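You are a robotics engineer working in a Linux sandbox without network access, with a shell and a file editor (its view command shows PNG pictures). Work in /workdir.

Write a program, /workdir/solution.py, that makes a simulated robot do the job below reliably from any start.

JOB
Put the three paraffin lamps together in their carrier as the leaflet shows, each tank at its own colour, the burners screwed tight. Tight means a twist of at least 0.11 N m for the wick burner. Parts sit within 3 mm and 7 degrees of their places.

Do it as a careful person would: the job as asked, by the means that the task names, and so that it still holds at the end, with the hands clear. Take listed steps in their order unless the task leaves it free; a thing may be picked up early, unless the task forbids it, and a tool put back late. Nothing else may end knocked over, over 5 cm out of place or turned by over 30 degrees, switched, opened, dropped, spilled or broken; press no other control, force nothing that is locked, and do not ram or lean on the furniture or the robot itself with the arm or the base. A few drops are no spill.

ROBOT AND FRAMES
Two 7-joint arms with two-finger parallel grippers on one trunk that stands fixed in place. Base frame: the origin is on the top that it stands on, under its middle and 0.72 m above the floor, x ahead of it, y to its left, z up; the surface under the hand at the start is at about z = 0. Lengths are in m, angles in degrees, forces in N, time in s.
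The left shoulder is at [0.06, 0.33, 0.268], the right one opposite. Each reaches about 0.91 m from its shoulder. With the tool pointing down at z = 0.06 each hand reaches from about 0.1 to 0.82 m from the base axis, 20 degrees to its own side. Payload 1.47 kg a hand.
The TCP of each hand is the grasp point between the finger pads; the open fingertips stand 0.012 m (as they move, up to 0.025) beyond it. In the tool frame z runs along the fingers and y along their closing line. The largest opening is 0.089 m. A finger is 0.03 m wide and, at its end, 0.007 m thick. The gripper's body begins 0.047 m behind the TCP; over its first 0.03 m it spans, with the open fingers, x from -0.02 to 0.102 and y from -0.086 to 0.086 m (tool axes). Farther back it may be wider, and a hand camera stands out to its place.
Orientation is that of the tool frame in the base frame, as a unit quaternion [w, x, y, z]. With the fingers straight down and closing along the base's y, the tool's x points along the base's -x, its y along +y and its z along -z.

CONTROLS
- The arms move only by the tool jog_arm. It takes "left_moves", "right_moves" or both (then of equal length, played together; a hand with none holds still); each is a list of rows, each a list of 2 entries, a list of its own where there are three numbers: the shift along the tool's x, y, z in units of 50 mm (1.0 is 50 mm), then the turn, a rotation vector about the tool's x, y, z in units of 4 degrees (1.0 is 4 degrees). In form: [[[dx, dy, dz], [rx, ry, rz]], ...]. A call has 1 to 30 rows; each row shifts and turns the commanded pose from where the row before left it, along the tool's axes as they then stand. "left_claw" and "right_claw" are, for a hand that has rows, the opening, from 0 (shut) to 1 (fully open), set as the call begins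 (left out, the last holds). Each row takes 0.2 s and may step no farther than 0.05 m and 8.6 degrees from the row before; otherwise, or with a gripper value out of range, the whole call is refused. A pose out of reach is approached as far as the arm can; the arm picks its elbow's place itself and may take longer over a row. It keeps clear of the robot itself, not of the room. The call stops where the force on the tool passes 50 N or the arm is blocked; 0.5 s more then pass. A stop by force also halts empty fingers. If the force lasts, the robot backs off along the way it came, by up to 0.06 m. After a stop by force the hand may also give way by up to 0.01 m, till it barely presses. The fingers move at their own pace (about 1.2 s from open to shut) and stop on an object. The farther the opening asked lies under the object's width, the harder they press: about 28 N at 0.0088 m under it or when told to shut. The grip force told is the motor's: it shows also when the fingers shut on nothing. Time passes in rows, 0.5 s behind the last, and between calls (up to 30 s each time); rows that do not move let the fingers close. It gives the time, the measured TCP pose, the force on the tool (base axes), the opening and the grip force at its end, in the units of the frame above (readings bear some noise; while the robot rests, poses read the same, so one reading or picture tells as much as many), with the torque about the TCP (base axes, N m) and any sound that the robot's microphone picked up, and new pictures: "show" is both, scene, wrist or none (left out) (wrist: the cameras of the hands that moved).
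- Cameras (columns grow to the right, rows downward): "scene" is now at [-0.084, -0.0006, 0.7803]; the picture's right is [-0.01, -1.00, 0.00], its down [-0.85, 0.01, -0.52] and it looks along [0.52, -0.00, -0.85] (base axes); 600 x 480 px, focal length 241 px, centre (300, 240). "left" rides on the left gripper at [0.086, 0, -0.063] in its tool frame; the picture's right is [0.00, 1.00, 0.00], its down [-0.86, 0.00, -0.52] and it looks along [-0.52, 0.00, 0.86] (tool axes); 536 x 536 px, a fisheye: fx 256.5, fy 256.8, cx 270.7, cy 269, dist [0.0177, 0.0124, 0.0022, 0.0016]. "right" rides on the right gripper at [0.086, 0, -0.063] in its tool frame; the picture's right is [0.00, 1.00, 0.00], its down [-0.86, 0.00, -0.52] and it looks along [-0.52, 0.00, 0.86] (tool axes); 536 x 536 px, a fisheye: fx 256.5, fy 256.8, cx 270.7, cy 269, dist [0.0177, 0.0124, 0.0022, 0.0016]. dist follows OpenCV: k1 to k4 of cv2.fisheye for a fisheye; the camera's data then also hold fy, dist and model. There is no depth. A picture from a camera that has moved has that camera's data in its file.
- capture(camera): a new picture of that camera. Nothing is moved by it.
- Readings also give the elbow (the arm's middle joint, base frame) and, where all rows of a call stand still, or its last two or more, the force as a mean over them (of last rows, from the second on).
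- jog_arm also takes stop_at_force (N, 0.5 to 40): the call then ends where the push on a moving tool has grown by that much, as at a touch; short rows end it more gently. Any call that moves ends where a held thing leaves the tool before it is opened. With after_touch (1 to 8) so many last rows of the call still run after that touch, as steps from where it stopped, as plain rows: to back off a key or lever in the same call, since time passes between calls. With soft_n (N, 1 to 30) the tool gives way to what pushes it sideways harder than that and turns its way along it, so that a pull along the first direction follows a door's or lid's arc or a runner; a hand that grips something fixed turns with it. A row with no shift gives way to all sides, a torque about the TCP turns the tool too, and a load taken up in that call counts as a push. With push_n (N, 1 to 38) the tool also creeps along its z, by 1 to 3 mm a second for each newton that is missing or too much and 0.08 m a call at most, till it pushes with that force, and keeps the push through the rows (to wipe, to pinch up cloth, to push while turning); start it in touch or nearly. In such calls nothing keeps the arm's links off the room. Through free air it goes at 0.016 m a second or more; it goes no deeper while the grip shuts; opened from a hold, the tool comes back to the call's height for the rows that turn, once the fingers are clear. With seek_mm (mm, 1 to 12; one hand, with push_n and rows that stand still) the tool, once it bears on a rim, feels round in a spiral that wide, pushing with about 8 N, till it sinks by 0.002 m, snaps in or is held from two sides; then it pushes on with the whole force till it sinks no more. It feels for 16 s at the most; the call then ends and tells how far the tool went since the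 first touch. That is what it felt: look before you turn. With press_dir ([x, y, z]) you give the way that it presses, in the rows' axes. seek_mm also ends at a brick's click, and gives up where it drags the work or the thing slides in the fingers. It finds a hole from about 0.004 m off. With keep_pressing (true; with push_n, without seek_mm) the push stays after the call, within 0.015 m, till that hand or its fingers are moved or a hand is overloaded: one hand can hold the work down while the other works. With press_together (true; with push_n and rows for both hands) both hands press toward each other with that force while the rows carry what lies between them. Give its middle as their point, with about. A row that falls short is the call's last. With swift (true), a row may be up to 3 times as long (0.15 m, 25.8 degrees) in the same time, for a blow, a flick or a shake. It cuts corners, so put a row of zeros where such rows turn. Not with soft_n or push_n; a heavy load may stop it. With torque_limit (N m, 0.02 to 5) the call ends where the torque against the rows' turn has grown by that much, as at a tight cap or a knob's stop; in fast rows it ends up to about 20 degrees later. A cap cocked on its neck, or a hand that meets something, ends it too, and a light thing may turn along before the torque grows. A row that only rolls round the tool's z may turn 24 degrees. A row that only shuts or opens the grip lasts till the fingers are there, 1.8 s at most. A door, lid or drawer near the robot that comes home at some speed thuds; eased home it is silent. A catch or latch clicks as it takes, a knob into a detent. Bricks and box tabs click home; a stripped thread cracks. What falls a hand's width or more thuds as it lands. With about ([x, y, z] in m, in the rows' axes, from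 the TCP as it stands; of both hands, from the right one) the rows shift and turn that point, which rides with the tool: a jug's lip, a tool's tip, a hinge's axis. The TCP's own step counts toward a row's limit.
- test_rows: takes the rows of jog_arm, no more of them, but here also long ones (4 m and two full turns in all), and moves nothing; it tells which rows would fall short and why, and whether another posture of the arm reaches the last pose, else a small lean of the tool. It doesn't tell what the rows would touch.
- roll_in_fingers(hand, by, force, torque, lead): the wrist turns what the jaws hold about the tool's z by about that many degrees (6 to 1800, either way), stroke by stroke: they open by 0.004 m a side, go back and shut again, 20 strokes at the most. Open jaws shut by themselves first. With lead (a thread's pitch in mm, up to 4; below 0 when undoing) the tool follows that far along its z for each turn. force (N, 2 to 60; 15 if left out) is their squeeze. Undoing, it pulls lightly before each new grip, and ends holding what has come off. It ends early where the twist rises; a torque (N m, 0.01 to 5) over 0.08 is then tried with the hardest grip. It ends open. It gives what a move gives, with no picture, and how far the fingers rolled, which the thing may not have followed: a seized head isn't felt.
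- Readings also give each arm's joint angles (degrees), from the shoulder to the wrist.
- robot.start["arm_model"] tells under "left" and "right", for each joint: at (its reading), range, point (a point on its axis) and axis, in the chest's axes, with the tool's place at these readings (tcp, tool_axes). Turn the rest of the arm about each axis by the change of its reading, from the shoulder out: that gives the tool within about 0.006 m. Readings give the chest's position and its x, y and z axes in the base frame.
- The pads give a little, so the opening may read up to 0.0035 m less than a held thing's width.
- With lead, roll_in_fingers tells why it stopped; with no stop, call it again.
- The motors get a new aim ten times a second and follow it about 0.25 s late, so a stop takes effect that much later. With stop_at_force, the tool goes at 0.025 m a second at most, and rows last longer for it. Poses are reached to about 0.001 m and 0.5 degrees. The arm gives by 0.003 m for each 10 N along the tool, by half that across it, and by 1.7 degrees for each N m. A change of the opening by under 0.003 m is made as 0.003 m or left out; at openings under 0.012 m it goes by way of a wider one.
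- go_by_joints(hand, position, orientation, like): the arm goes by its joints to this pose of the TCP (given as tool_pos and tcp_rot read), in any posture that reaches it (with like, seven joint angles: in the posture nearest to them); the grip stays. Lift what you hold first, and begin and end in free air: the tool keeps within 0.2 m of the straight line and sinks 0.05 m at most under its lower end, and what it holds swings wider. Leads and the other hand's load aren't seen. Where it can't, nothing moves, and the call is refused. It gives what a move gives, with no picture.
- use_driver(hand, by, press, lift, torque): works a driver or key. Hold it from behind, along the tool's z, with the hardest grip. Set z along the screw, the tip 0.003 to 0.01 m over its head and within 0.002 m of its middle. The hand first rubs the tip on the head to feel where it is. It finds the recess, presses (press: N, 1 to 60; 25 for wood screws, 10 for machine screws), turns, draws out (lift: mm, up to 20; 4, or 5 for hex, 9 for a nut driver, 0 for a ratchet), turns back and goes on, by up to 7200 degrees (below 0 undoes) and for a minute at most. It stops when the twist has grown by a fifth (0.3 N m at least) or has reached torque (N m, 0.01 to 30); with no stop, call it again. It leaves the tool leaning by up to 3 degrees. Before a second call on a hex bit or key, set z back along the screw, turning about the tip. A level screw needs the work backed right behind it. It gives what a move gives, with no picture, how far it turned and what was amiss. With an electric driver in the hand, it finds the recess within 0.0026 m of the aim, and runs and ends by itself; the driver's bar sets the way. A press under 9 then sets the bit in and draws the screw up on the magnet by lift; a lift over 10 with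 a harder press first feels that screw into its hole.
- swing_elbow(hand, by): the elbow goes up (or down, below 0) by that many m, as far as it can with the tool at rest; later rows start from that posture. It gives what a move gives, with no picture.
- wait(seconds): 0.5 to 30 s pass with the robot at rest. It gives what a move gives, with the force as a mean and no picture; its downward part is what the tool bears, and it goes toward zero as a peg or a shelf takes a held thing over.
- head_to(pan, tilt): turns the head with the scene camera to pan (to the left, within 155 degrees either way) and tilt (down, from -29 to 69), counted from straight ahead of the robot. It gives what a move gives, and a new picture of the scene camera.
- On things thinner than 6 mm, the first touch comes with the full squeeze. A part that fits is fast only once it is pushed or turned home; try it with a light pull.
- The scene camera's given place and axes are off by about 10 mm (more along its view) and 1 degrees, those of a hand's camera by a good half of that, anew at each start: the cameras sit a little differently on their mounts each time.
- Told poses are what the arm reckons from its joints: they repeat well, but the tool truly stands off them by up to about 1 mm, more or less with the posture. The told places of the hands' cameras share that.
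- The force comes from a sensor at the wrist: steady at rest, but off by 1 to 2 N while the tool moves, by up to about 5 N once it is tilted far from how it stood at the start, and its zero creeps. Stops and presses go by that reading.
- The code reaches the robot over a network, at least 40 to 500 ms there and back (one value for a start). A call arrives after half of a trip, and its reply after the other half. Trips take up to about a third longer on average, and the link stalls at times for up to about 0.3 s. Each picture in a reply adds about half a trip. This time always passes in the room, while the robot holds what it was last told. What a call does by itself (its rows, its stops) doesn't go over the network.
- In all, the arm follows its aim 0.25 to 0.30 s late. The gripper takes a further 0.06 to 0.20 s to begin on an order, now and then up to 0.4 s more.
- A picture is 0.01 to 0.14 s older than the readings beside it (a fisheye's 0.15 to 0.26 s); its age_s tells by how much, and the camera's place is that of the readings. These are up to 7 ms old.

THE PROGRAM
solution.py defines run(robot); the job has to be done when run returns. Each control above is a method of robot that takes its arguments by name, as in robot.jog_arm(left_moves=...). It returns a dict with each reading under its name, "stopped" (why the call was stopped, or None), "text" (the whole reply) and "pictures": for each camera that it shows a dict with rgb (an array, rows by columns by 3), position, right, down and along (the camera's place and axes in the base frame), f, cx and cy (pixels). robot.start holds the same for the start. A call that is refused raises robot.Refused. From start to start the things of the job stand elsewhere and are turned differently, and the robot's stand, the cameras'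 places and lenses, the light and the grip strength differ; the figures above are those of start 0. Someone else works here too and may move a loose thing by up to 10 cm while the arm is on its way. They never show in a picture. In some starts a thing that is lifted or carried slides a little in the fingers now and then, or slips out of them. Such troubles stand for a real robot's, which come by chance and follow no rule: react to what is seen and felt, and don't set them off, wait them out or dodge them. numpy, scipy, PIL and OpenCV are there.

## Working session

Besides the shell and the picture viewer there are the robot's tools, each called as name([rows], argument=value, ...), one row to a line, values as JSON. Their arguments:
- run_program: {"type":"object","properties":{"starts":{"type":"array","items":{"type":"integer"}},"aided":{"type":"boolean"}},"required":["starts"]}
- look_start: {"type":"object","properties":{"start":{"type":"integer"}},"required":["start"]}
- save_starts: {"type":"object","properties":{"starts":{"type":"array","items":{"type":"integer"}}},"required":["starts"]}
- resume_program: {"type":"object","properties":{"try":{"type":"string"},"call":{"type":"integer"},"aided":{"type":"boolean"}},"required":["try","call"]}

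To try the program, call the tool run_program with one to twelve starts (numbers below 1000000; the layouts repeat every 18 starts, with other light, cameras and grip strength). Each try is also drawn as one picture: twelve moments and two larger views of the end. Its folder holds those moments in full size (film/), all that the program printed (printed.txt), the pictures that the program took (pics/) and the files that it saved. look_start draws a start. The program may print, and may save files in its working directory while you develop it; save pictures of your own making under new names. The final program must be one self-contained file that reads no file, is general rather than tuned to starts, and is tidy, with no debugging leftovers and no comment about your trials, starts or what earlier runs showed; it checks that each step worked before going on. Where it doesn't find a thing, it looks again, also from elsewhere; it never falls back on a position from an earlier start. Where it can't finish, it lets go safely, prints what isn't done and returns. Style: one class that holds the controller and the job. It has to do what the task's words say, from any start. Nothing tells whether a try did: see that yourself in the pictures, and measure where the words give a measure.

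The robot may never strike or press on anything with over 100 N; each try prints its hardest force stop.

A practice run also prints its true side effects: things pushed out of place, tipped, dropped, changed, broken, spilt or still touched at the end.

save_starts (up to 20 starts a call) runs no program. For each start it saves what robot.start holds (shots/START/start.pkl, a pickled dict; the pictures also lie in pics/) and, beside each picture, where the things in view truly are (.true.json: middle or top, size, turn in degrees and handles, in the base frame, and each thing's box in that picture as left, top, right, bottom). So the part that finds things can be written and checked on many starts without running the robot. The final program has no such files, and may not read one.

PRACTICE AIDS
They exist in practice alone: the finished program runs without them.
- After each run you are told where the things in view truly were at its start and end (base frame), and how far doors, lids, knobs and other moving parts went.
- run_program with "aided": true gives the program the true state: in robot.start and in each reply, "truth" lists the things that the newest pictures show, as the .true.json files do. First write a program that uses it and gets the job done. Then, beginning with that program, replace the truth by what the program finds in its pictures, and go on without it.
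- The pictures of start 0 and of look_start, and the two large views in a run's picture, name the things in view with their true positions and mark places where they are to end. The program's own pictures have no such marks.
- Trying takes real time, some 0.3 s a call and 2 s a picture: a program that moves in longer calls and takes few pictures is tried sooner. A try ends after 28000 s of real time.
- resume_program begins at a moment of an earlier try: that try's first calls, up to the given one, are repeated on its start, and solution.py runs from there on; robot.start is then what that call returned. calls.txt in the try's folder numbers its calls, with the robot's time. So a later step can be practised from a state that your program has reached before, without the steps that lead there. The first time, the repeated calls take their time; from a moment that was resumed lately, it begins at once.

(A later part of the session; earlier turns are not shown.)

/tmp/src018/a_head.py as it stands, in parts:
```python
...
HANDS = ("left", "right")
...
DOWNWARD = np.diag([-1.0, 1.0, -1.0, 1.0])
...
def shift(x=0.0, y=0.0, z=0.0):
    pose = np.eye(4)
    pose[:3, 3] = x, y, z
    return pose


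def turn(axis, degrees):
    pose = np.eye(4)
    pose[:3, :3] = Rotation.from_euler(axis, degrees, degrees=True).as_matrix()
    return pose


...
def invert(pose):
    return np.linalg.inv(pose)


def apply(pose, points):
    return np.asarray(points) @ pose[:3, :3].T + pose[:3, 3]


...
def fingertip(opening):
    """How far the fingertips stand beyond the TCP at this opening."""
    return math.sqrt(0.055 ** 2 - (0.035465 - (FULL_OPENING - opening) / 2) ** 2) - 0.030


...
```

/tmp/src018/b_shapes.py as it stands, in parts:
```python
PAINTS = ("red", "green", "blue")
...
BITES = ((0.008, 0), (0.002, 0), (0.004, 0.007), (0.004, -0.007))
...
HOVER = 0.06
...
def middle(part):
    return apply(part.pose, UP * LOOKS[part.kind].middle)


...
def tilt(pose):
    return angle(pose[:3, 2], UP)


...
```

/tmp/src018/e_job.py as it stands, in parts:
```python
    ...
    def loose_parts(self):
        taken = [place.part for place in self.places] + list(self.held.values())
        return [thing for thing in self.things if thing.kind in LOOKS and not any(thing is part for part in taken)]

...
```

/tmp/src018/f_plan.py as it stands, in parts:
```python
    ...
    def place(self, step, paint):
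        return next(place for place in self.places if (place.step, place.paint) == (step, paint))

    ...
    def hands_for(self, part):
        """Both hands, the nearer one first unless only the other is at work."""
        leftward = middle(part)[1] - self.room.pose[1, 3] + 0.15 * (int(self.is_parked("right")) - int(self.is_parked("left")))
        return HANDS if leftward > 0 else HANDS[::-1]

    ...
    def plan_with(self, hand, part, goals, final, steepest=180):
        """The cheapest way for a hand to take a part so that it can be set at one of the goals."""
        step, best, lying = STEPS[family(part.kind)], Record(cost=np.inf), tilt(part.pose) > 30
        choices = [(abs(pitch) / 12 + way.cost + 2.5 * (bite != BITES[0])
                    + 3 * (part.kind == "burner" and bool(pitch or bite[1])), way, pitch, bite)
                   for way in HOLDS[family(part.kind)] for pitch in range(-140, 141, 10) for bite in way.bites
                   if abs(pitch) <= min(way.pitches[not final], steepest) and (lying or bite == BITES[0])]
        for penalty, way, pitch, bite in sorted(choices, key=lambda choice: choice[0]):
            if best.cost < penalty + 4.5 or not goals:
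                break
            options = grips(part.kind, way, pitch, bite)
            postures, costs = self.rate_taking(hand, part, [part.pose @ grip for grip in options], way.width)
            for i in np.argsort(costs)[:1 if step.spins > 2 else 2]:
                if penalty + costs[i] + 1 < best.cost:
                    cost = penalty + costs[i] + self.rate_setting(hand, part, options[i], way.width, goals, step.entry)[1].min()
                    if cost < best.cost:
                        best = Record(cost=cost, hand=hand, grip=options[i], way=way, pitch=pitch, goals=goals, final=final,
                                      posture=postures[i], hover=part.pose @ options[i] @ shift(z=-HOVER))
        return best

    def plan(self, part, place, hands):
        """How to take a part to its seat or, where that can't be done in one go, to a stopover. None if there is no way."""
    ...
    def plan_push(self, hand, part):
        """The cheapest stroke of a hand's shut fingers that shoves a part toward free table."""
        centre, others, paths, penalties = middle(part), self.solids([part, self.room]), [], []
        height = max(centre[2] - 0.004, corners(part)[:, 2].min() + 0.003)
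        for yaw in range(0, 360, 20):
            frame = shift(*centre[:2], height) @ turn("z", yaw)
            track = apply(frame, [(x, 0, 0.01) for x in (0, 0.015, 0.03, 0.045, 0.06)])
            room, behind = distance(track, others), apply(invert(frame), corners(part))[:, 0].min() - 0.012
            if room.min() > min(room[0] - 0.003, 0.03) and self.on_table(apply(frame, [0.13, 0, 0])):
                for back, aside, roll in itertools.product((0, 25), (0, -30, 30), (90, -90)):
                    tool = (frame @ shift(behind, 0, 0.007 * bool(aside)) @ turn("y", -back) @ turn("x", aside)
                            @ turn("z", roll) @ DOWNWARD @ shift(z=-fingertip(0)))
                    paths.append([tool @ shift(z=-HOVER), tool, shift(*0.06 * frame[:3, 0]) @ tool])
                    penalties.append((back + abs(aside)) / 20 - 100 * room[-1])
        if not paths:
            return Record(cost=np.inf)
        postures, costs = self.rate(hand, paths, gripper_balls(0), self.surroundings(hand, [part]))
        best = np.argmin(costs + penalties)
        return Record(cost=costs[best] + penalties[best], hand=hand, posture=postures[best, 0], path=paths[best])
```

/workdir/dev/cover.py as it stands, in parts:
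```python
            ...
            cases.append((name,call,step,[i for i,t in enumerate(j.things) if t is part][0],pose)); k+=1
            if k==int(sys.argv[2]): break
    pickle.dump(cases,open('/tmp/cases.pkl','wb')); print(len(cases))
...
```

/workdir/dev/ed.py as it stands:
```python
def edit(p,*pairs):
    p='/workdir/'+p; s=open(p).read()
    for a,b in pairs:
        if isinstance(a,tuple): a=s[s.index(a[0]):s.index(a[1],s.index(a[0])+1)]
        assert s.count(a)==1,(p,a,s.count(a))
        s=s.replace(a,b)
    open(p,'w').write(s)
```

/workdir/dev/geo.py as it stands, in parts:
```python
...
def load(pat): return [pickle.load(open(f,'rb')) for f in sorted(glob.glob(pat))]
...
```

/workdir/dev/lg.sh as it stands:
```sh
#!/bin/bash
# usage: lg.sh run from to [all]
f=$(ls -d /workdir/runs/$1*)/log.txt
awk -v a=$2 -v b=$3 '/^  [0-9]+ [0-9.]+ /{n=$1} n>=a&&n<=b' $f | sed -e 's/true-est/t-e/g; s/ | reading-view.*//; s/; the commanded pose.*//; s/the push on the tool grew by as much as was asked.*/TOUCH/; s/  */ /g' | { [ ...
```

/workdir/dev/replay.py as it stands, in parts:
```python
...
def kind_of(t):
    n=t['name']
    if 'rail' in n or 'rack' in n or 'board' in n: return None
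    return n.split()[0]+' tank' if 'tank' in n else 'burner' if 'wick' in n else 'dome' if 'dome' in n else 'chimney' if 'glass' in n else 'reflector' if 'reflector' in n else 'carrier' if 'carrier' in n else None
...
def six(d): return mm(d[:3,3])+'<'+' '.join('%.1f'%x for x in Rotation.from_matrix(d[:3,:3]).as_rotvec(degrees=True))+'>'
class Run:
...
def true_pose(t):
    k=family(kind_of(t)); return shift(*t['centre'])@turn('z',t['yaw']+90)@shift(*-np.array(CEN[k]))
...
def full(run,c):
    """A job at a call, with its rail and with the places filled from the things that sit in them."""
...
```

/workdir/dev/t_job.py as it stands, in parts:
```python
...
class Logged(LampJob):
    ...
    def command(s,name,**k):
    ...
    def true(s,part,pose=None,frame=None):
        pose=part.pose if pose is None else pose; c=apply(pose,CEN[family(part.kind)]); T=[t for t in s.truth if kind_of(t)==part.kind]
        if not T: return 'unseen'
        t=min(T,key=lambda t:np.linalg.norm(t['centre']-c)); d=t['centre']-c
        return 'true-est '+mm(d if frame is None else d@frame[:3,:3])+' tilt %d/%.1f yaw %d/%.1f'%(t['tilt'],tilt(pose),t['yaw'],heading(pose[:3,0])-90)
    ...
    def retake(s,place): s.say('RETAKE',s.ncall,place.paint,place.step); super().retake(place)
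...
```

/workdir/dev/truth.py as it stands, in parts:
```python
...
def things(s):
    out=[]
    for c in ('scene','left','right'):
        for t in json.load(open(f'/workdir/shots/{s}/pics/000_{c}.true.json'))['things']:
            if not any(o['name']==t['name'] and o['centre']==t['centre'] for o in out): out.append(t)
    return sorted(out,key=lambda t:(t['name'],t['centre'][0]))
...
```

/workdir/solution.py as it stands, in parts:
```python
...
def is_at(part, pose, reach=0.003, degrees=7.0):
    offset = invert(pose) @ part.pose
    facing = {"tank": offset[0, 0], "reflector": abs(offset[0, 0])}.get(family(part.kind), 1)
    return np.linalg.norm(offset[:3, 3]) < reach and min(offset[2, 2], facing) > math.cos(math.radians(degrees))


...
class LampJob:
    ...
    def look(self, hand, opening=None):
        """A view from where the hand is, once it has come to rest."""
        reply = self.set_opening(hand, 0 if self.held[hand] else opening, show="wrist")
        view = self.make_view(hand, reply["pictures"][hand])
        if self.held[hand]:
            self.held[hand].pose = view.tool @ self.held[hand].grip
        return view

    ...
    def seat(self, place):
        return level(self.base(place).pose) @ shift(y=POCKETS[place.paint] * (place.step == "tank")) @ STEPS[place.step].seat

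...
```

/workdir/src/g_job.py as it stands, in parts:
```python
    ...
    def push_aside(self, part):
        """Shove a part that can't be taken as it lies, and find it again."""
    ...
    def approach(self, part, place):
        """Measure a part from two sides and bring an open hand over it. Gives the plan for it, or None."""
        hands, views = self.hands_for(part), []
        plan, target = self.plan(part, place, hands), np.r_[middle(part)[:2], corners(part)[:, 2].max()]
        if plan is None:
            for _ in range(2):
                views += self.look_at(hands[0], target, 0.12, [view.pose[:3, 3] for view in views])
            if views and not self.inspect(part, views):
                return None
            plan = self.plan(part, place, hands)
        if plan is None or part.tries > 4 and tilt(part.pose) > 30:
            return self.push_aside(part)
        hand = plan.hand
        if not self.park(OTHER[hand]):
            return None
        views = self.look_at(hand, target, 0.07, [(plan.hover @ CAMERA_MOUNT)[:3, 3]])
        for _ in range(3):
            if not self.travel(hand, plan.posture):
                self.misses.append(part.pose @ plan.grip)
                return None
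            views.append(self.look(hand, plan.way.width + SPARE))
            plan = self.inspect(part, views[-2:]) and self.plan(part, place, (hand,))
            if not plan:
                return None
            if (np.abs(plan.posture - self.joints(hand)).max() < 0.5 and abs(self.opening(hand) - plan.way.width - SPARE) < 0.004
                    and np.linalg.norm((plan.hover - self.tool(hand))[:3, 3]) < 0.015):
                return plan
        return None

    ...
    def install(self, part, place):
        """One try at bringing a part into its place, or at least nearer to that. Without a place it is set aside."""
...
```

```bash
cd /workdir; cat > /tmp/e.py <<'E'
exec(open('dev/ed.py').read())
edit('src/f_plan.py',
("""        choices = [(abs(pitch) / 12 + way.cost + 2.5 * (bite != BITES[0])
""","""        choices = [(abs(pitch) / 12 + way.cost + (2.5 if lying else 7) * (bite != BITES[0])
"""),
("""                   if abs(pitch) <= min(way.pitches[not final], steepest) and (lying or bite == BITES[0])]
""","""                   if abs(pitch) <= min(way.pitches[not final], steepest)]
"""))
E
python /tmp/e.py; sed -i "s/if k==int(sys.argv\[2\]): break/if k==int(sys.argv[2])*(5 if step=='dome' else 1): break/" dev/cover.py
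export OMP_NUM_THREADS=1 OPENBLAS_NUM_THREADS=1; time python dev/cover.py make 6 && (python dev/cover.py run a 0 & python dev/cover.py run a 1; wait) && python dev/cover.py show a
```

```text
528
cpu 227
cpu 246
tank {'final': 23, 'stop': 7}
burner {'final': 69, 'stop': 3}
dome {'final': 340, 'stop': 5, 'push': 3, 'NONE': 12}
reflector {}
chimney {'final': 66}
116 018_start73 dome [ 0.555 -0.212  0.012] [(8, 'leaflet'), (81, 'rail'), (100, 'blue tank'), (100, 'burner')]
192 018_start78 dome [ 0.137 -0.668  0.012] [(17, 'chimney'), (100, 'blue tank'), (100, 'burner'), (100, 'burner')]
201 018_start78 dome [ 0.101 -0.65   0.012] [(1, 'chimney'), (100, 'blue tank'), (100, 'burner'), (100, 'burner')]
276 018_start82 dome [ 0.541 -0.144  0.012] [(-1, 'leaflet'), (82, 'rail'), (100, 'blue tank'), (100, 'burner')]
277 018_start82 dome [ 0.571 -0.14   0.012] [(21, 'leaflet'), (100, 'blue tank'), (100, 'burner'), (100, 'burner')]
281 018_start82 dome [ 0.548 -0.169  0.012] [(5, 'leaflet'), (72, 'rail'), (100, 'blue tank'), (100, 'burner')]
296 018_start82 dome [ 0.479 -0.198  0.012] [(4, 'rail'), (6, 'leaflet'), (69, 'chimney'), (74, 'dome')]
326 018_start84 dome [ 0.279 -0.252  0.02 ] [(6, 'rail'), (18, 'chimney'), (23, 'reflector'), (56, 'reflector')]
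328 018_start84 dome [ 0.091 -0.408  0.012] [(4, 'stand'), (100, 'blue tank'), (100, 'burner'), (100, 'burner')]
368 018_start87 dome [ 0.489 -0.735  0.012] [(2, 'chimney'), (100, 'blue tank'), (100, 'burner'), (100, 'burner')]
369 018_start87 dome [ 0.49  -0.733  0.012] [(2, 'chimney'), (100, 'blue tank'), (100, 'burner'), (100, 'burner')]
504 018_start99 dome [ 0.232 -0.498  0.012] [(2, 'chimney'), (20, 'rail'), (47, 'reflector'), (100, 'blue tank')]
real	0m19.776s
user	0m19.075s
sys	0m0.648s
```

```bash
cd /workdir; cat > /tmp/e.py <<'E'
exec(open('dev/ed.py').read())
edit('src/f_plan.py',
("""                for back, aside, roll in itertools.product((0, 25), (0, -30, 30), (90, -90)):
                    tool = (frame @ shift(behind, 0, 0.007 * bool(aside)) @ turn("y", -back) @ turn("x", aside)
                            @ turn("z", roll) @ DOWNWARD @ shift(z=-fingertip(0)))
                    paths.append([tool @ shift(z=-HOVER), tool, shift(*0.06 * frame[:3, 0]) @ tool])
                    penalties.append((back + abs(aside)) / 20 - 100 * room[-1])
""","""                for back, aside, roll in itertools.product((0, 25), (0, -30, 30), (0, 90, 180, -90)):
                    edgewise = roll % 180 == 0
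                    tool = (frame @ shift(behind - 0.009 * edgewise, 0, 0.007 * bool(back if edgewise else aside))
                            @ turn("y", -back) @ turn("x", aside) @ turn("z", roll) @ DOWNWARD @ shift(z=-fingertip(0)))
                    paths.append([tool @ shift(z=-HOVER), tool, shift(*0.06 * frame[:3, 0]) @ tool])
                    penalties.append((back + abs(aside)) / 20 + 3 * edgewise - 100 * room[-1])
"""))
edit('src/g_job.py',
("""        if plan is None or part.tries > 4 and tilt(part.pose) > 30:
            return self.push_aside(part)
""","""        if plan is None or part.tries > 4 and tilt(part.pose) > 30:
            near = [other for other in self.loose_parts() if other is not part and other.kind != "reflector"
                    and np.linalg.norm((middle(other) - target)[:2]) < 0.07]
            if near and place and part.tries % 2:
                return self.install(near[part.tries // 2 % len(near)], None)
            return self.push_aside(part)
"""))
E
python /tmp/e.py
export OMP_NUM_THREADS=1 OPENBLAS_NUM_THREADS=1; (python dev/cover.py run b 0 a & python dev/cover.py run b 1 a; wait) && python dev/cover.py show b; cat > /tmp/a.py <<'E'
exec(open('/workdir/dev/replay.py').read())
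r=Run('018_start88'); j=full(r,222)
part=[p for p in j.loose_parts() if p.kind=='dome'][0]
p=j.plan(part,j.place('dome','blue'),j.hands_for(part)); print(p and (p.hand,p.pitch,p.cost,p.final,six(p.grip)))
print([j.plan_push(h,part).cost for h in HANDS])
E
python /tmp/a.py
```

```text
cpu 23
cpu 67
tank {'final': 23, 'stop': 7}
burner {'final': 69, 'stop': 3}
dome {'final': 340, 'stop': 5, 'push': 3, 'NONE': 12}
reflector {}
chimney {'final': 66}
116 018_start73 dome [ 0.555 -0.212  0.012] [(8, 'leaflet'), (81, 'rail'), (100, 'blue tank'), (100, 'burner')]
192 018_start78 dome [ 0.137 -0.668  0.012] [(17, 'chimney'), (100, 'blue tank'), (100, 'burner'), (100, 'burner')]
201 018_start78 dome [ 0.101 -0.65   0.012] [(1, 'chimney'), (100, 'blue tank'), (100, 'burner'), (100, 'burner')]
276 018_start82 dome [ 0.541 -0.144  0.012] [(-1, 'leaflet'), (82, 'rail'), (100, 'blue tank'), (100, 'burner')]
277 018_start82 dome [ 0.571 -0.14   0.012] [(21, 'leaflet'), (100, 'blue tank'), (100, 'burner'), (100, 'burner')]
281 018_start82 dome [ 0.548 -0.169  0.012] [(5, 'leaflet'), (72, 'rail'), (100, 'blue tank'), (100, 'burner')]
296 018_start82 dome [ 0.479 -0.198  0.012] [(4, 'rail'), (6, 'leaflet'), (69, 'chimney'), (74, 'dome')]
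326 018_start84 dome [ 0.279 -0.252  0.02 ] [(6, 'rail'), (18, 'chimney'), (23, 'reflector'), (56, 'reflector')]
328 018_start84 dome [ 0.091 -0.408  0.012] [(4, 'stand'), (100, 'blue tank'), (100, 'burner'), (100, 'burner')]
368 018_start87 dome [ 0.489 -0.735  0.012] [(2, 'chimney'), (100, 'blue tank'), (100, 'burner'), (100, 'burner')]
369 018_start87 dome [ 0.49  -0.733  0.012] [(2, 'chimney'), (100, 'blue tank'), (100, 'burner'), (100, 'burner')]
504 018_start99 dome [ 0.232 -0.498  0.012] [(2, 'chimney'), (20, 'rail'), (47, 'reflector'), (100, 'blue tank')]
('right', -20, np.float64(16.492511696655775), True, '[2.4 -13.5 35.7]<-126.9 106.5 22.4>')
[np.float64(inf), np.float64(inf)]
```

```bash
cd /workdir; cp /tmp/src018/f_plan.py src/f_plan.py; cat > /tmp/e.py <<'E'
exec(open('dev/ed.py').read())
edit('src/f_plan.py',
("""        choices = [(abs(pitch) / 12 + way.cost + 2.5 * (bite != BITES[0])
""","""        choices = [(abs(pitch) / 12 + way.cost + (2.5 if lying else 7) * (bite != BITES[0])
"""),
("""                   if abs(pitch) <= min(way.pitches[not final], steepest) and (lying or bite == BITES[0])]
""","""                   if abs(pitch) <= min(way.pitches[not final], steepest)]
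"""))
E
python /tmp/e.py; cat > /tmp/a.py <<'E'
exec(open('/workdir/dev/replay.py').read())
for d in sorted(glob.glob('/workdir/runs/01[678]_*')):
    try: r=Run(os.path.basename(d))
    except Exception as e: continue
    out={p:[] for p in PAINTS}
    for a in r.snaps:
        T=a['truth'] or []
        for p in PAINTS:
            tk=[t for t in T if kind_of(t)==p+' tank']
            if not tk: continue
            P=true_pose(tk[0])
            for t in T:
                if kind_of(t)=='reflector':
                    o=apply(invert(P),t['centre'])-[0.032,0,0.0685]
                    if np.linalg.norm(o)<0.012:
                        s='%.1f,%.1f,%.1f t%d'%(o[0]*1e3,o[1]*1e3,o[2]*1e3,t['tilt'])
                        if not out[p] or out[p][-1][1]!=s: out[p].append((a['call'],s))
    print(os.path.basename(d))
    for p in PAINTS: print('   ',p[0],' | '.join('%d: %s'%x for x in out[p])[:220])
E
export OMP_NUM_THREADS=1 OPENBLAS_NUM_THREADS=1; python /tmp/a.py | tail -100; python - <<'E'
import pickle
f=open('/workdir/runs/018_start87/snaps.pkl','rb'); s=pickle.load(f)
for t in s['truth']:
    if 'reflector' in t['name'] or 'red' in t['name']: print(t)
E
```

```text
016_start71
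    r 445: -0.7,0.5,0.5 t0
    g 461: -0.7,0.0,0.5 t0
    b 493: -0.7,0.0,0.5 t0
017_start44
    r 
    g 
    b 
017_start57
    r 
    g 
    b 
017_start60
    r 
    g 
    b 
017_start61
    r 
    g 
    b 
017_start62
    r 
    g 
    b 
017_start64
    r 
    g 
    b 
017_start66
    r 
    g 
    b 
017_start69
    r 
    g 
    b 
017_start71
    r 
    g 
    b 
017_start77
    r 
    g 
    b 
017_start81
    r 
    g 
    b 
017_start85
    r 
    g 
    b 
018_start103
    r 287: 0.3,1.0,0.5 t0
    g 305: -1.7,0.6,0.5 t1 | 360: -0.7,0.5,0.5 t0
    b 319: -0.7,-0.5,0.5 t0
018_start72
    r 305: 1.3,1.0,0.5 t1 | 376: 2.3,1.0,0.5 t1
    g 321: 3.3,0.5,-0.5 t5 | 350: 1.3,-0.5,0.5 t1
    b 336: -0.7,1.0,0.5 t0
018_start73
    r 297: 0.3,0.5,0.5 t0
    g 305: 0.3,0.0,0.5 t0
    b 320: 1.3,0.0,0.5 t1
018_start75
    r 249: 0.3,-0.5,0.5 t0
    g 268: -0.7,1.5,0.5 t0 | 282: -0.7,0.5,0.5 t0
    b 282: 0.3,0.5,0.5 t0
018_start78
    r 303: -0.7,0.5,0.5 t0
    g 318: 0.3,0.5,0.5 t0
    b 325: 0.3,-1.0,0.5 t0 | 395: 1.3,-1.0,0.5 t0
018_start79
    r 267: -0.7,1.0,0.5 t0
    g 284: -2.7,1.0,-0.5 t5 | 312: -0.7,1.0,0.5 t0
    b 298: -0.7,0.0,0.5 t1
018_start82
    r 258: 0.3,0.0,0.5 t0
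    g 274: -1.7,0.6,0.5 t2
    b 289: 0.3,0.0,0.5 t0
018_start84
    r 293: 3.3,0.0,-0.5 t4 | 344: 0.3,1.0,0.5 t0 | 368: -0.7,0.0,0.5 t0
    g 310: 0.3,0.0,0.5 t0
    b 330: 1.3,-0.5,0.5 t1
018_start87
    r 272: 3.3,0.5,-0.5 t5 | 314: 3.3,-0.5,-0.5 t5 | 328: 3.3,0.5,-0.5 t5 | 342: 2.3,0.0,-0.5 t3 | 361: 3.3,0.0,-0.5 t5
    g 286: 1.3,1.0,0.5 t0
    b 300: 1.3,-1.0,0.5 t1 | 418: 0.3,-1.0,0.5 t0
018_start88
    r 
    g 
    b 
018_start89
    r 263: 0.3,0.1,0.5 t0 | 314: 0.3,0.5,0.5 t0
    g 279: 0.3,0.0,0.5 t0 | 333: 1.3,0.0,0.5 t0 | 351: 0.3,1.0,0.5 t0
    b 294: 2.3,0.0,0.5 t2 | 456: 3.3,0.0,-0.5 t5 | 495: 3.3,1.0,-0.5 t5 | 509: 0.3,0.0,0.5 t0
018_start99
    r 258: -0.7,0.0,0.5 t0
    g 275: 0.3,-1.0,0.5 t0
    b 290: -0.7,-0.5,0.5 t1 | 369: -0.7,-0.5,0.5 t0
{'name': 'red lamp tank', 'centre': [0.27, 0.241, 0.031], 'size': [0.054, 0.064, 0.046], 'yaw': 51.0, 'tilt': 0, 'foot_top_z': [0.008, 0.054]}
{'name': 'reflector', 'centre': [0.211, -0.587, 0.055], 'size': [0.054, 0.003, 0.093], 'yaw': -90.0, 'tilt': 1, 'foot_top_z': [0.008, 0.101]}
{'name': 'reflector', 'centre': [0.299, -0.587, 0.055], 'size': [0.054, 0.003, 0.093], 'yaw': -90.0, 'tilt': 1, 'foot_top_z': [0.008, 0.101]}
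{'name': 'reflector', 'centre': [0.387, -0.587, 0.055], 'size': [0.054, 0.003, 0.093], 'yaw': -90.0, 'tilt': 1, 'foot_top_z': [0.008, 0.101]}
```

```bash
cd /workdir; W=200 dev/lg.sh 018_start87 258 345 all | grep -v "go_b\|PLAN" | cut -c1-190
```

```text
 258 847.6 jog_ r [0.2104, -0.5866, 0.1642] [-42, -32, -18, 156, -11, 55, 39] w 0.0032 F [0.3, 0.7, -0.8] 
 262 854.2 jog_ r [0.2858, -0.0888, 0.1586] [56, -22, -9, 151, -4, 51, -40] w 0.0032 F [0.3, 0.3, -0.9] {'show': 'wrist', 'right_claw': 0.0} 
BASE red tank True [1.0 0.4 -0.0]<0.0 0.0 0.1> like 0.23 t-e [0.6 -0.4 -0.0] tilt 0/0.0 yaw -89/-89.6
HELD reflector prior: t-e [-0.7 -0.4 0.0] tilt 0/0.1 yaw 90/-269.9 | moved [0.0 0.0 0.0] foot [0.0 0.0 0.0] like 0.21 swung 0.0
 263 855.6 jog_ r [0.2869, -0.0886, 0.1454] [56, -20, -9, 152, -4, 49, -40] w 0.0032 F [0.0, 0.2, -0.8] 
 264 861.2 jog_ r [0.2885, -0.0875, 0.1207] [56, -17, -9, 154, -4, 43, -40] w 0.0032 F [-0.6, 0.4, 0.7] {'stop_at_force': 5} stopped in row 24 (right hand): the force on the tool changed by 
LOWER reflector gap 0.0 off [1.8 0.8] t-e [0.3 -0.5 0.5] tilt 0/0.2 yaw 90/-269.7
 265 862.2 jog_ r [0.2873, -0.0885, 0.1209] [56, -17, -9, 154, -4, 43, -40] w 0.0032 F [0.2, 0.5, -0.2] {'right_claw': 0.0} 
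 266 864.0 jog_ r [0.2873, -0.0884, 0.1209] [56, -17, -9, 154, -4, 43, -40] w 0.0127 F [0.2, 0.5, -0.5] {'right_claw': 0.148} 
 267 865.5 jog_ r [0.2877, -0.0882, 0.1809] [55, -24, -8, 148, -4, 55, -40] w 0.0127 F [0.3, 0.6, -0.6] 
INSTALL green reflector 865.5
 270 872.2 jog_ r [0.292, -0.5921, 0.1705] [-30, -20, -18, 146, -8, 53, -72] w 0.0127 F [0.1, 0.5, -0.5] {'show': 'wrist'} 
 272 876.9 jog_ r [0.3004, -0.5867, 0.152] [-43, -17, -4, 147, -2, 49, 44] w 0.0127 F [0.1, 0.5, -0.6] {'show': 'wrist', 'right_claw': 0.146} 
SLOT 0.41 t-e [-0.0 -0.1 0.5] tilt 1/1.2 yaw -90/-90.0
 273 880.6 jog_ r [0.2979, -0.5872, 0.0925] [-43, -10, -5, 153, 0, 36, 43] w 0.0127 F [0.1, 0.4, -0.4] {'stop_at_force': 8} 
 274 882.2 jog_ r [0.298, -0.5872, 0.0926] [-43, -10, -5, 153, 0, 36, 43] w 0.0032 F [0.5, 0.3, -0.5] {'right_claw': 0.0} 
GRASP True 0.0032 [-0.3 0.0 0.1]<0.0 -0.2 0.0> t-e [0.1 -0.3 -0.5] tilt 1/1.1 yaw -90/-90.2
 275 883.7 jog_ r [0.2981, -0.5872, 0.1639] [-43, -19, -5, 147, -1, 51, 44] w 0.0032 F [0.1, 0.4, -1.0] 
 278 888.6 jog_ r [0.2876, -0.185, 0.1582] [30, -36, 2, 161, 2, 56, 121] w 0.0032 F [0.3, 0.5, -0.9] {'show': 'wrist', 'right_claw': 0.0} 
BASE green tank True [0.4 -0.3 -0.0]<0.0 0.0 -0.1> like 0.42 t-e [-0.4 -0.2 -0.0] tilt 0/0.0 yaw -89/-90.1
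HELD reflector prior: t-e [1.0 0.2 -0.2] tilt 0/0.2 yaw -90/-90.1 | moved [0.0 0.0 0.0] foot [0.0 0.0 0.0] like 0.23 swung 0.0
 279 889.9 jog_ r [0.288, -0.1852, 0.146] [30, -35, 2, 162, 2, 53, 121] w 0.0032 F [0.0, 0.4, -1.0] 
 280 895.3 jog_ r [0.2887, -0.1848, 0.1208] [30, -31, 3, 164, 2, 47, 121] w 0.0032 F [-0.1, 0.3, 0.0] {'stop_at_force': 5} stopped in row 23 (right hand): the force on the tool changed by as
LOWER reflector gap 0.2 off [0.5 0.2] t-e [0.4 0.6 0.3] tilt 0/0.1 yaw -90/-90.0
 281 896.4 jog_ r [0.2887, -0.1848, 0.1208] [30, -31, 3, 164, 2, 47, 121] w 0.0032 F [0.0, 0.5, -0.3] {'right_claw': 0.0} 
 282 898.1 jog_ r [0.2887, -0.1848, 0.1207] [30, -31, 3, 164, 2, 47, 121] w 0.0127 F [0.2, 0.3, -0.4] {'right_claw': 0.148} 
 283 899.6 jog_ r [0.2877, -0.1852, 0.1808] [29, -39, 3, 158, 2, 60, 121] w 0.0127 F [0.2, 0.6, -0.5] 
INSTALL blue reflector 899.6
 286 906.0 jog_ r [0.398, -0.5869, 0.1708] [-36, -4, -1, 132, 0, 53, 143] w 0.0127 F [0.3, 0.4, -0.6] {'show': 'wrist'} 
 288 910.1 jog_ r [0.3885, -0.5869, 0.1521] [-32, -4, -6, 135, -1, 49, 53] w 0.0127 F [0.1, 0.3, -0.5] {'show': 'wrist', 'right_claw': 0.146} 
SLOT 0.44 t-e [-0.7 -0.3 0.5] tilt 1/1.4 yaw -90/-90.2
 289 913.8 jog_ r [0.3856, -0.5866, 0.0923] [-32, 2, -6, 140, 2, 37, 50] w 0.0127 F [0.3, 0.5, -0.6] {'stop_at_force': 8} 
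 290 915.5 jog_ r [0.3856, -0.5867, 0.093] [-32, 2, -6, 140, 2, 37, 50] w 0.0032 F [0.4, 0.3, -0.4] {'right_claw': 0.0} 
GRASP True 0.0032 [-0.1 0.0 0.6]<0.0 -0.2 0.0> t-e [0.4 0.6 -0.6] tilt 1/1.5 yaw -90/-90.2
 291 916.9 jog_ r [0.3857, -0.5869, 0.1643] [-32, -7, -6, 136, 0, 50, 52] w 0.0032 F [0.3, 0.4, -0.6] 
 293 920.0 jog_ r [0.2885, -0.2812, 0.159] [10, -47, 2, 166, 2, 61, 100] w 0.0032 F [0.2, 0.4, -0.6] {'show': 'wrist', 'right_claw': 0.0} 
BASE blue tank True [0.6 -0.1 0.0]<0.0 0.0 -0.0> like 0.43 t-e [-0.3 0.2 -0.0] tilt 0/0.0 yaw -89/-89.8
HELD reflector prior: t-e [0.5 1.1 -0.4] tilt 0/0.3 yaw -90/-89.9 | moved [0.0 0.0 0.0] foot [0.0 0.0 0.0] like 0.19 swung 0.0
 294 921.4 jog_ r [0.2887, -0.2812, 0.1466] [10, -46, 2, 168, 2, 58, 101] w 0.0032 F [0.2, 0.4, -0.7] 
 295 926.7 jog_ r [0.2897, -0.2809, 0.1212] [10, -42, 3, 170, 2, 52, 100] w 0.0032 F [0.1, 0.3, -0.1] {'stop_at_force': 5} stopped in row 22 (right hand): the force on the tool changed by as
LOWER reflector gap 0.1 off [0.4 0.2] t-e [-0.6 -0.1 0.4] tilt 0/0.2 yaw -90/-89.8
 296 927.7 jog_ r [0.2896, -0.2809, 0.1212] [10, -42, 3, 170, 2, 52, 100] w 0.0032 F [0.1, 0.3, -0.1] {'right_claw': 0.0} 
 297 929.0 jog_ r [0.2896, -0.2809, 0.1211] [10, -42, 3, 170, 2, 52, 100] w 0.0127 F [0.2, 0.4, -0.5] {'right_claw': 0.148} 
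 298 930.5 jog_ r [0.2894, -0.2812, 0.1817] [9, -49, 3, 163, 2, 65, 100] w 0.0127 F [0.5, 0.6, -0.7] 
 300 933.5 jog_ r [0.2009, -0.0891, 0.2228] [52, -39, 7, 151, 5, 68, 55] w 0.0127 F [0.3, 0.4, -0.6] {'show': 'wrist'} 
BASE red tank True [0.3 0.3 0.0]<0.0 0.0 0.0> like 0.41 t-e [0.3 -0.8 -0.0] tilt 0/0.0 yaw -89/-89.5
TIPPED True t-e [3.6 0.0 -0.5] tilt 5/0.0 yaw 91/-89.5
** tipped 300
TAKEOFF red False
 302 937.1 jog_ r [0.2452, -0.1096, 0.2227] [49, -37, 1, 150, 1, 66, 109] w 0.0127 F [0.2, 0.5, -0.6] {'show': 'wrist'} 
BASE green tank True [0.5 0.5 -0.0]<0.0 0.0 0.0> like 0.56 t-e [-0.9 -0.7 -0.0] tilt 0/0.0 yaw -90/-90.1
TIPPED False t-e [0.4 0.4 0.5] tilt 0/0.0 yaw -90/-90.1
 304 939.9 jog_ r [0.2891, -0.1946, 0.223] [34, -42, -3, 153, -2, 69, 122] w 0.0127 F [0.3, 0.5, -0.5] {'show': 'wrist'} 
BASE blue tank True [0.7 0.6 0.0]<0.0 0.0 0.0> like 0.46 t-e [-1.0 0.6 -0.0] tilt 0/0.0 yaw -90/-89.8
TIPPED False t-e [0.3 -0.5 0.5] tilt 1/0.0 yaw -90/-89.8
** RETAKE 304 red reflector
 306 943.5 jog_ r [0.2872, -0.0882, 0.1984] [38, -26, 8, 146, 4, 59, 133] w 0.026 F [0.3, 0.3, -0.4] {'show': 'wrist', 'right_claw': 0.292} 
BASE red tank True [0.7 0.3 0.0]<0.0 0.0 -0.1> like 0.29 t-e [-0.4 -1.1 -0.0] tilt 0/0.0 yaw -89/-89.6
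 307 947.1 jog_ r [0.2882, -0.0878, 0.1386] [37, -19, 9, 152, 4, 47, 133] w 0.026 F [0.3, 0.5, -0.5] {'stop_at_force': 8} 
 308 948.7 jog_ r [0.2882, -0.0877, 0.1387] [37, -20, 9, 152, 4, 47, 133] w 0.0029 F [0.4, 0.5, -0.5] {'right_claw': 0.0} 
GRASP True 0.0029 [0.0 0.0 0.2]<0.0 -0.1 0.0> t-e [1.3 0.3 17.5] tilt 1/0.1 yaw 90/-89.9
 309 949.8 jog_ r [0.2881, -0.0871, 0.1425] [38, -20, 9, 152, 4, 48, 133] w 0.0029 F [0.3, 0.4, -1.1] 
 310 952.1 jog_ r [0.2886, -0.0883, 0.1387] [37, -19, 9, 152, 4, 48, 133] w 0.0029 F [0.1, 0.2, 0.0] {'stop_at_force': 5} stopped in row 7 (right hand): the force on the tool changed by as m
LOWER reflector gap 0.0 off [-0.2 -0.5] t-e [-0.3 -0.7 -17.5] tilt 1/0.5 yaw 90/-89.9
 311 953.9 jog_ r [0.2876, -0.0879, 0.1387] [37, -19, 9, 152, 5, 48, 133] w 0.0127 F [0.3, 0.3, -0.6] {'right_claw': 0.145} 
 312 955.4 jog_ r [0.2877, -0.088, 0.1985] [37, -25, 9, 146, 5, 60, 132] w 0.0127 F [0.5, 0.0, -0.7] 
 314 957.9 jog_ r [0.2437, -0.0128, 0.2231] [45, -20, 13, 138, 5, 62, 115] w 0.0127 F [0.5, 0.5, -0.6] {'show': 'wrist'} 
BASE red tank True [0.0 -0.5 0.0]<0.0 0.0 0.0> like 0.51 t-e [-0.4 -0.7 -0.0] tilt 0/0.0 yaw -89/-89.6
TIPPED True t-e [2.9 -0.8 -0.5] tilt 5/0.0 yaw 91/-89.6
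** tipped 314
TAKEOFF red False
 316 960.7 jog_ r [0.2888, -0.0981, 0.2228] [38, -28, 7, 144, 4, 64, 132] w 0.0127 F [0.3, 0.4, -0.7] {'show': 'wrist'} 
BASE green tank True [0.0 -0.1 0.0]<0.0 0.0 0.0> like 0.57 t-e [-0.9 -0.6 -0.0] tilt 0/0.0 yaw -90/-90.0
TIPPED False t-e [0.4 0.4 0.5] tilt 0/0.0 yaw -90/-90.0
 318 963.7 jog_ r [0.3328, -0.2053, 0.2228] [24, -34, 1, 148, 1, 66, 144] w 0.0127 F [0.3, 0.5, -0.5] {'show': 'wrist'} 
BASE blue tank True [0.1 0.1 0.0]<0.0 0.0 -0.0> like 0.43 t-e [-1.1 0.5 -0.0] tilt 0/0.0 yaw -90/-89.8
TIPPED False t-e [0.2 -0.6 0.5] tilt 1/0.0 yaw -90/-89.8
** RETAKE 318 red reflector
 320 967.1 jog_ r [0.2882, -0.088, 0.1985] [39, -25, 7, 146, 3, 59, 133] w 0.026 F [0.2, 0.4, -0.6] {'show': 'wrist', 'right_claw': 0.292} 
BASE red tank True [-0.1 0.2 0.0]<0.0 0.0 -0.1> like 0.29 t-e [-0.4 -0.9 -0.0] tilt 0/0.0 yaw -89/-89.7
 321 970.6 jog_ r [0.2878, -0.088, 0.1381] [38, -19, 8, 152, 4, 47, 134] w 0.026 F [0.1, 0.5, -0.5] {'stop_at_force': 8} 
 322 972.3 jog_ r [0.288, -0.0881, 0.1381] [38, -20, 8, 152, 4, 47, 134] w 0.0029 F [0.2, 0.5, -0.5] {'right_claw': 0.0} 
GRASP True 0.0029 [-0.1 0.0 -0.4]<0.0 -0.1 0.0> t-e [1.0 0.1 17.5] tilt 1/0.1 yaw 90/-89.8
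 323 973.4 jog_ r [0.2878, -0.0881, 0.1425] [38, -20, 8, 152, 4, 48, 134] w 0.0029 F [0.3, 0.4, -1.1] 
 324 975.6 jog_ r [0.2885, -0.088, 0.1384] [38, -19, 8, 152, 4, 47, 133] w 0.0029 F [0.0, 0.2, 0.0] {'stop_at_force': 5} stopped in row 7 (right hand): the force on the tool changed by as mu
LOWER reflector gap 0.3 off [-0.1 0.1] t-e [-0.2 -1.1 -17.8] tilt 1/0.4 yaw 91/-89.4
 325 977.1 jog_ r [0.2885, -0.088, 0.1383] [38, -19, 8, 152, 4, 48, 133] w 0.0127 F [0.1, 0.3, -0.6] {'right_claw': 0.145} 
 326 978.5 jog_ r [0.2875, -0.0885, 0.1985] [38, -26, 8, 146, 4, 59, 132] w 0.0127 F [0.3, 0.6, -0.9] 
 328 981.2 jog_ r [0.2441, -0.0135, 0.2226] [46, -20, 12, 138, 5, 62, 116] w 0.0127 F [0.2, 0.4, -0.7] {'show': 'wrist'} 
BASE red tank True [0.1 -0.3 0.0]<0.0 0.0 0.1> like 0.50 t-e [-0.5 -0.5 -0.0] tilt 0/0.0 yaw -89/-89.6
TIPPED True t-e [2.8 0.3 -0.5] tilt 5/0.0 yaw 91/-89.6
** tipped 328
TAKEOFF red False
 330 984.1 jog_ r [0.2883, -0.0982, 0.2227] [38, -28, 6, 144, 3, 64, 132] w 0.0127 F [0.3, 0.5, -0.4] {'show': 'wrist'} 
BASE green tank True [0.3 0.1 -0.0]<0.0 0.0 0.0> like 0.57 t-e [-1.1 -0.7 -0.0] tilt 0/0.0 yaw -90/-90.0
TIPPED False t-e [0.2 0.3 0.5] tilt 0/0.0 yaw -90/-90.0
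 332 987.0 jog_ r [0.3332, -0.2054, 0.223] [22, -34, 2, 148, 1, 66, 143] w 0.0127 F [0.2, 0.4, -0.6] {'show': 'wrist'} 
BASE blue tank True [0.2 0.1 0.0]<0.0 0.0 0.0> like 0.37 t-e [-1.3 0.4 -0.0] tilt 0/0.0 yaw -90/-89.8
TIPPED False t-e [-0.0 -0.7 0.5] tilt 1/0.0 yaw -90/-89.8
** RETAKE 332 red reflector
 334 990.1 jog_ r [0.2879, -0.0883, 0.1982] [40, -25, 7, 146, 3, 59, 134] w 0.026 F [0.2, 0.4, -0.7] {'show': 'wrist', 'right_claw': 0.292} 
BASE red tank True [-0.2 0.3 0.0]<0.0 0.0 -0.0> like 0.30 t-e [-0.2 -0.8 -0.0] tilt 0/0.0 yaw -89/-89.6
 335 993.6 jog_ r [0.2878, -0.0884, 0.1386] [39, -20, 8, 152, 4, 47, 134] w 0.026 F [0.1, 0.5, -0.3] {'stop_at_force': 8} 
 336 995.3 jog_ r [0.2877, -0.0884, 0.1385] [39, -20, 8, 152, 4, 47, 134] w 0.0032 F [0.1, 0.3, -0.5] {'right_claw': 0.0} 
GRASP True 0.0032 [-0.4 0.0 0.0]<0.0 -0.1 0.0> t-e [1.0 -0.2 17.5] tilt 0/0.1 yaw 90/-89.6
 337 996.4 jog_ r [0.2885, -0.0876, 0.1428] [39, -20, 8, 152, 4, 48, 134] w 0.0032 F [-0.2, 0.4, -0.7] 
 338 998.7 jog_ r [0.2875, -0.0884, 0.1382] [39, -20, 8, 152, 4, 47, 134] w 0.0032 F [0.0, -0.1, 0.7] {'stop_at_force': 5} stopped in row 7 (right hand): the force on the tool changed by as 
LOWER reflector gap -0.3 off [-0.3 -0.0] t-e [0.4 -1.0 -17.2] tilt 0/0.1 yaw 90/-89.6
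 339 1000.0 jog_ r [0.2875, -0.0884, 0.138] [39, -20, 8, 152, 4, 47, 134] w 0.0127 F [0.1, 0.3, -0.5] {'right_claw': 0.148} 
 340 1001.5 jog_ r [0.2874, -0.0883, 0.1984] [38, -26, 8, 146, 4, 59, 133] w 0.0127 F [0.0, 0.3, -0.8] 
 342 1003.7 jog_ r [0.2892, -0.0977, 0.2222] [37, -28, 7, 144, 4, 64, 132] w 0.0127 F [0.2, 0.5, -0.9] {'show': 'wrist'} 
BASE green tank True [-0.2 -0.1 -0.0]<0.0 0.0 -0.1> like 0.58 t-e [-1.0 -0.6 -0.0] tilt 0/0.0 yaw -90/-90.1
TIPPED False t-e [0.3 0.5 0.5] tilt 0/0.0 yaw -90/-90.1
 344 1006.7 jog_ r [0.3328, -0.2053, 0.2226] [23, -34, 1, 148, 1, 66, 143] w 0.0127 F [0.3, 0.5, -0.6] {'show': 'wrist'} 
BASE blue tank True [0.0 -0.0 0.0]<0.0 0.0 -0.0> like 0.40 t-e [-1.3 0.4 -0.0] tilt 0/0.0 yaw -90/-89.8
TIPPED False t-e [-0.0 -0.6 0.5] tilt 1/0.0 yaw -90/-89.8
INSTALL red chimney 1006.7
```

```bash
cd /workdir; cat dev/t_curt.py; cat dev/t_stress.py; cat dev/t_drop.py; sed -n 298,304p runs/018_start87/calls.txt | cut -c1-150; cat runs/018_start87/printed.txt | cut -c1-600
```

```text
import pickle
def run(robot):
    j=LampJob(robot); out=[]
    for hand in HANDS:
        if j.tool(hand)[2,3]<0.32: j.rise(hand,0.33-j.tool(hand)[2,3])
    c=[t for t in robot.start['truth'] if 'carrier' in t['name']][0]['centre']
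    j.room.pose=shift(c[0],c[1]); j.things+=[j.room,Record(kind='leaflet',pose=shift(c[0]+0.133,c[1]))]
    j.park('right')
    for eye,at in (((0.2,-0.3,0.42),(-0.45,-0.55,0.3)),((0.0,0.05,0.42),(-0.45,-0.55,0.3)),((-0.1,-0.15,0.42),(0.55,-0.55,0.3))):
        eye,at=apply(j.room.pose,[eye,at]); z=unit(at-eye); x=unit(np.cross(z,UP)); P=shift(*eye); P[:3,:3]=np.c_[x,np.cross(z,x),z]
        if j.go_to_best('left',[P@turn('z',a)@invert(CAMERA_MOUNT) for a in range(0,360,30)]) is not None:
            out.append(j.set_opening('left',0.089,show='wrist')['pictures']['left'])
    pickle.dump((c,out),open('curt.pkl','wb')); print(len(out))
CHANCE=dict(tank=.15,burner=.15,dome=.15,reflector=.45,chimney=.35)
class Stress(Logged):
    def __init__(s,robot):
        super().__init__(robot); s.dice=np.random.default_rng(int(np.sum(robot.start['pictures']['left']['rgb'],dtype=np.int64))); s.dropped=0
    def carry(s,hand,goals,entry):
        part=s.held[hand]
        if getattr(part,'tries',0)==1 and not getattr(part,'was',0) and s.dice.random()<CHANCE[family(part.kind)]:
            part.was=1; foot=(s.tool(hand)@part.grip)[2,3]; up=max(0.05,goals[0][2,3]+entry+0.025-foot)
            if s.dice.random()<0.4: s.rise(hand,up*s.dice.uniform(0.4,1))
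            else:
                s.rise(hand,up); P=s.tool(hand); G=shift(*s.dice.uniform(0.1,0.6)*(goals[0]-P@part.grip)[:2,3],0.02)@P
                if s.hand_gaps(np.array([blend(P,G,a) for a in np.linspace(0.1,1,10)]),s.hand_balls(hand),s.surroundings(hand)).min()>0.005: s.glide(hand,G)
            s.say('DROP',s.ncall,part.kind,(s.tool(hand)@part.grip)[:3,3].round(2)); s.set_opening(hand,part.width+0.016); s.rise(hand,0.05); s.set_opening(hand,0)
            return None
        return super().carry(hand,goals,entry)
    def do_step(s,step):
        try: super().do_step(step)
        except Stuck as e:
            s.say('STUCK',s.ncall,e)
            if step in('tank','burner'): raise
            for p in s.places:
                if p.step==step and not p.done:
                    p.done=True; p.retakes=9
            s.places=[p for p in s.places if p.part or not p.done or p.step=='chimney']
def run(robot):
    j=Stress(robot)
    try: j.run()
    finally: print('real',round(time.time()-j.t0),'sim',j.reading['clock'],'calls',j.ncall,'; '.join(j.story)[:1000])
class Collect(Logged):
    def run(s):
        dice=np.random.default_rng(int(np.sum(s.robot.start['pictures']['left']['rgb'],dtype=np.int64)))
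        s.survey(); s.note('MARK survey',s.ncall)
        s.things=[t for t in s.things if t.kind!='reflector']; s.rail.pose=shift(*(s.carrier.pose[:3,3]+[0.04,-0.402,0]))
        s.look_at('right',apply(s.rail.pose,[0,0,0.05]),0.2,[])
        T=[t['centre'] for t in s.truth if kind_of(t)=='reflector']
        if len(T)==3: s.rail.pose=shift(*(np.mean(T,0)*[1,1,0]+[0.001,0,0]))
        parts=s.slotted_reflectors(); s.things+=parts; h='right'
        for k,part in enumerate([parts[i] for i in dice.permutation(3)]):
            plan=s.plan_with(h,part,[part.pose],True)
            if not np.isfinite(plan.cost) or not s.travel(h,plan.posture): continue
            s.look(h,0.014)
            if not s.grasp(part,plan): continue
            if k==2: s.rise(h,dice.uniform(0.018,0.05))
            else:
                s.rise(h,0.09); P=s.tool(h); G=shift(*dice.uniform(0.1,0.75)*(s.carrier.pose-P)[:2,3],0.01)@P@turn('z',dice.uniform(-60,60))
                if s.hand_gaps(np.array([blend(P,G,a) for a in np.linspace(0.1,1,10)]),s.hand_balls(h),s.surroundings(h)).min()>0.005: s.glide(h,G)
            s.set_opening(h,0.02); s.forget(part); s.held[h]=None; s.rise(h,0.05); s.set_opening(h,0.06); at=s.tool(h)[:3,3]; s.note('MARK drop',s.ncall,at.tolist())
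            V=[]; s.unexplored=True
            for _ in range(3): V+=s.look_at(h,np.r_[at[:2],0.02],0.2,[v.pose[:3,3] for v in V])
            s.unexplored=False
            T=[t for t in s.truth if kind_of(t)=='reflector' and t['tilt']>20]
            if T:
                t=min(T,key=lambda t:np.linalg.norm(t['centre']-at)); s.note('MARK close',s.ncall,t); V=[]; s.story.append(str((t['centre'],t['tilt'])))
                for _ in range(2): V+=s.look_at(h,np.array(t['centre']),0.09,[v.pose[:3,3] for v in V])
        s.note('MARK overlook',s.ncall); s.overlook(h,0.05)
def run(robot):
    j=Collect(robot)
    try: j.run()
    finally: print('real',round(time.time()-j.t0),'sim',j.reading['clock'],'calls',j.ncall,'; '.join(j.story)[:300])
298 930.5 s jog_arm
299 932.5 s go_by_joints
300 933.5 s jog_arm
301 936.0 s go_by_joints
302 937.1 s jog_arm
303 938.9 s go_by_joints
304 939.9 s jog_arm
The three lamps are put together.
real 3999 sim 1170.7 calls 424 RETAKE 180 red burner; tipped 300; RETAKE 304 red reflector; tipped 314; RETAKE 318 red reflector; tipped 328; RETAKE 332 red reflector; rim 377 chimney 18; rim 381 chimney 18; rim 385 chimney 19; rim 410 chimney 18
```

```bash
cd /workdir; cat > dev/t_resume.py <<'E'
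import copy
def resumed(cls,robot,name,call):
    f=open('/workdir/runs/%s/snaps.pkl'%name,'rb'); first=pickle.load(f)
    while 1:
        a=pickle.load(f)
        if a['call']>=call: break
    class P:
        start=first
        def __getattr__(s,n): return getattr(robot,n)
    j=cls(P()); j.reading=robot.start; j.truth=robot.start.get('truth') or []; j.ncall=call
    j.things=[Record(**t) for t in a['things']]; j.correction=dict(a['correction']); j.unexplored=False
    j.held={h:(j.things[i[0]] if i else None) for h,i in a['held'].items()}
    for t in j.things:
        if t.kind in('room','carrier','rack','rail'): setattr(j,t.kind,t)
    for p in j.places:
        if p.step=='tank' or j.place('tank',p.paint).part:
            for t in j.things:
                if t.kind==p.kind and is_at(t,j.seat(p),0.005,10): p.part=t; p.done=True
    j.survey=lambda:None
    return j
E
cat > dev/t_tip.py <<'E'
class Tip(Logged):
    limit=9000
    def lower(s,hand,goal,entry,push):
        S=s.seat(s.cur); x,y,lean,roll=s.bias
        r=super().lower(hand,S@shift(x*1e-3,y*1e-3)@turn('y',lean)@turn('x',roll)@invert(S)@goal,entry,push)
        T=invert(S)@s.tool(hand); s.at='tool x %.1f y %.1f lean %.2f roll %.2f F %s M %s'%(T[0,3]*1e3,T[1,3]*1e3,-np.degrees(T[0,2]),np.degrees(T[1,2]),s.reading[hand+'_contact_force'],s.reading[hand+'_ft_torque']); return r
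    def run(s):
        out=open('tip.txt','w')
        for paint in PAINTS:
            s.cur=p=s.place('reflector',paint)
            for rep in range(2):
                for bias in [(0,0,0,0),(-1,0,0,0),(1,0,0,0),(0,0,-1,0),(0,0,1,0),(0,0,-.5,0),(0,0,.5,0),(0,1,0,0),(0,-1,0,0),(0,0,0,2),(0,0,0,-2)]:
                    s.bias=bias; p.retakes=0; s.at=''; s.retake(p); s.command('wait',seconds=15); s.look('right')
                    print(paint,bias,s.at,'=>',s.true(Record(kind='reflector',pose=s.seat(p))),file=out); out.flush()
def run(robot):
    resumed(Tip,robot,'018_start87',300).run()
E
cat src/[a-z]_*.py dev/t_job.py dev/t_resume.py dev/t_tip.py > solution.py
```

```text
(no output)
```

resume_program(try="018_start87", call=300, aided=true)

```text
start 87: the program ran to its end; ended at 3004 s after 660 calls; force stops 0; side effects: none; picture: runs/019_start87/film.png
truly, at the start (base frame, m): lamp carrier middle [0.26, -0.185, 0.026], turned -90.0 degrees; red lamp tank middle [0.27, 0.241, 0.031], turned 51.0 degrees; flame dome middle [0.363, -0.431, 0.021], turned -110.0 degrees; glass chimney middle [0.463, -0.708, 0.048], turned -15.0 degrees; reflector middle [0.211, -0.587, 0.055], turned -90.0 degrees; green lamp tank middle [0.517, 0.169, 0.023], turned -168.0 degrees; flame dome middle [0.398, -0.706, 0.013], turned 37.0 degrees; glass chimney middle [0.3, -0.503, 0.056], turned -90.0 degrees; reflector middle [0.299, -0.587, 0.055], turned -90.0 degrees; blue lamp tank middle [0.075, 0.178, 0.023], turned -8.0 degrees; flame dome middle [0.141, -0.586, 0.013], turned 58.0 degrees; glass chimney middle [0.194, -0.674, 0.048], turned -70.0 degrees; reflector middle [0.387, -0.587, 0.055], turned -90.0 degrees; wick burner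 middle [0.212, 0.093, 0.041], turned -90.0 degrees; wick burner middle [0.3, 0.093, 0.041], turned -90.0 degrees; wick burner middle [0.346, 0.139, 0.024], turned -176.0 degrees
truly, at the end (base frame, m): lamp carrier middle [0.26, -0.185, 0.026], turned -90.0 degrees; red lamp tank middle [0.262, -0.089, 0.037], turned -90.0 degrees; flame dome middle [0.256, -0.089, 0.084], turned -50.0 degrees; glass chimney middle [0.463, -0.708, 0.048], turned -15.0 degrees; reflector middle [0.292, -0.089, 0.082], turned 90.0 degrees; green lamp tank middle [0.262, -0.184, 0.037], turned -90.0 degrees; flame dome middle [0.256, -0.281, 0.084], turned 116.0 degrees; glass chimney middle [0.299, -0.503, 0.056], turned -90.0 degrees; reflector middle [0.289, -0.184, 0.083], turned -91.0 degrees; blue lamp tank middle [0.262, -0.281, 0.037], turned -90.0 degrees; flame dome middle [0.256, -0.184, 0.084], turned 157.0 degrees; glass chimney middle [0.194, -0.674, 0.048], turned -70.0 degrees; reflector middle [0.289, -0.282, 0.083], turned -90.0 degrees; wick burner middle [0.257, -0.281, 0.063], turned -108.0 degrees; wick burner middle [0.257, -0.184, 0.063], turned -130.0 degrees; wick burner middle [0.257, -0.089, 0.063], turned 52.0 degrees
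```

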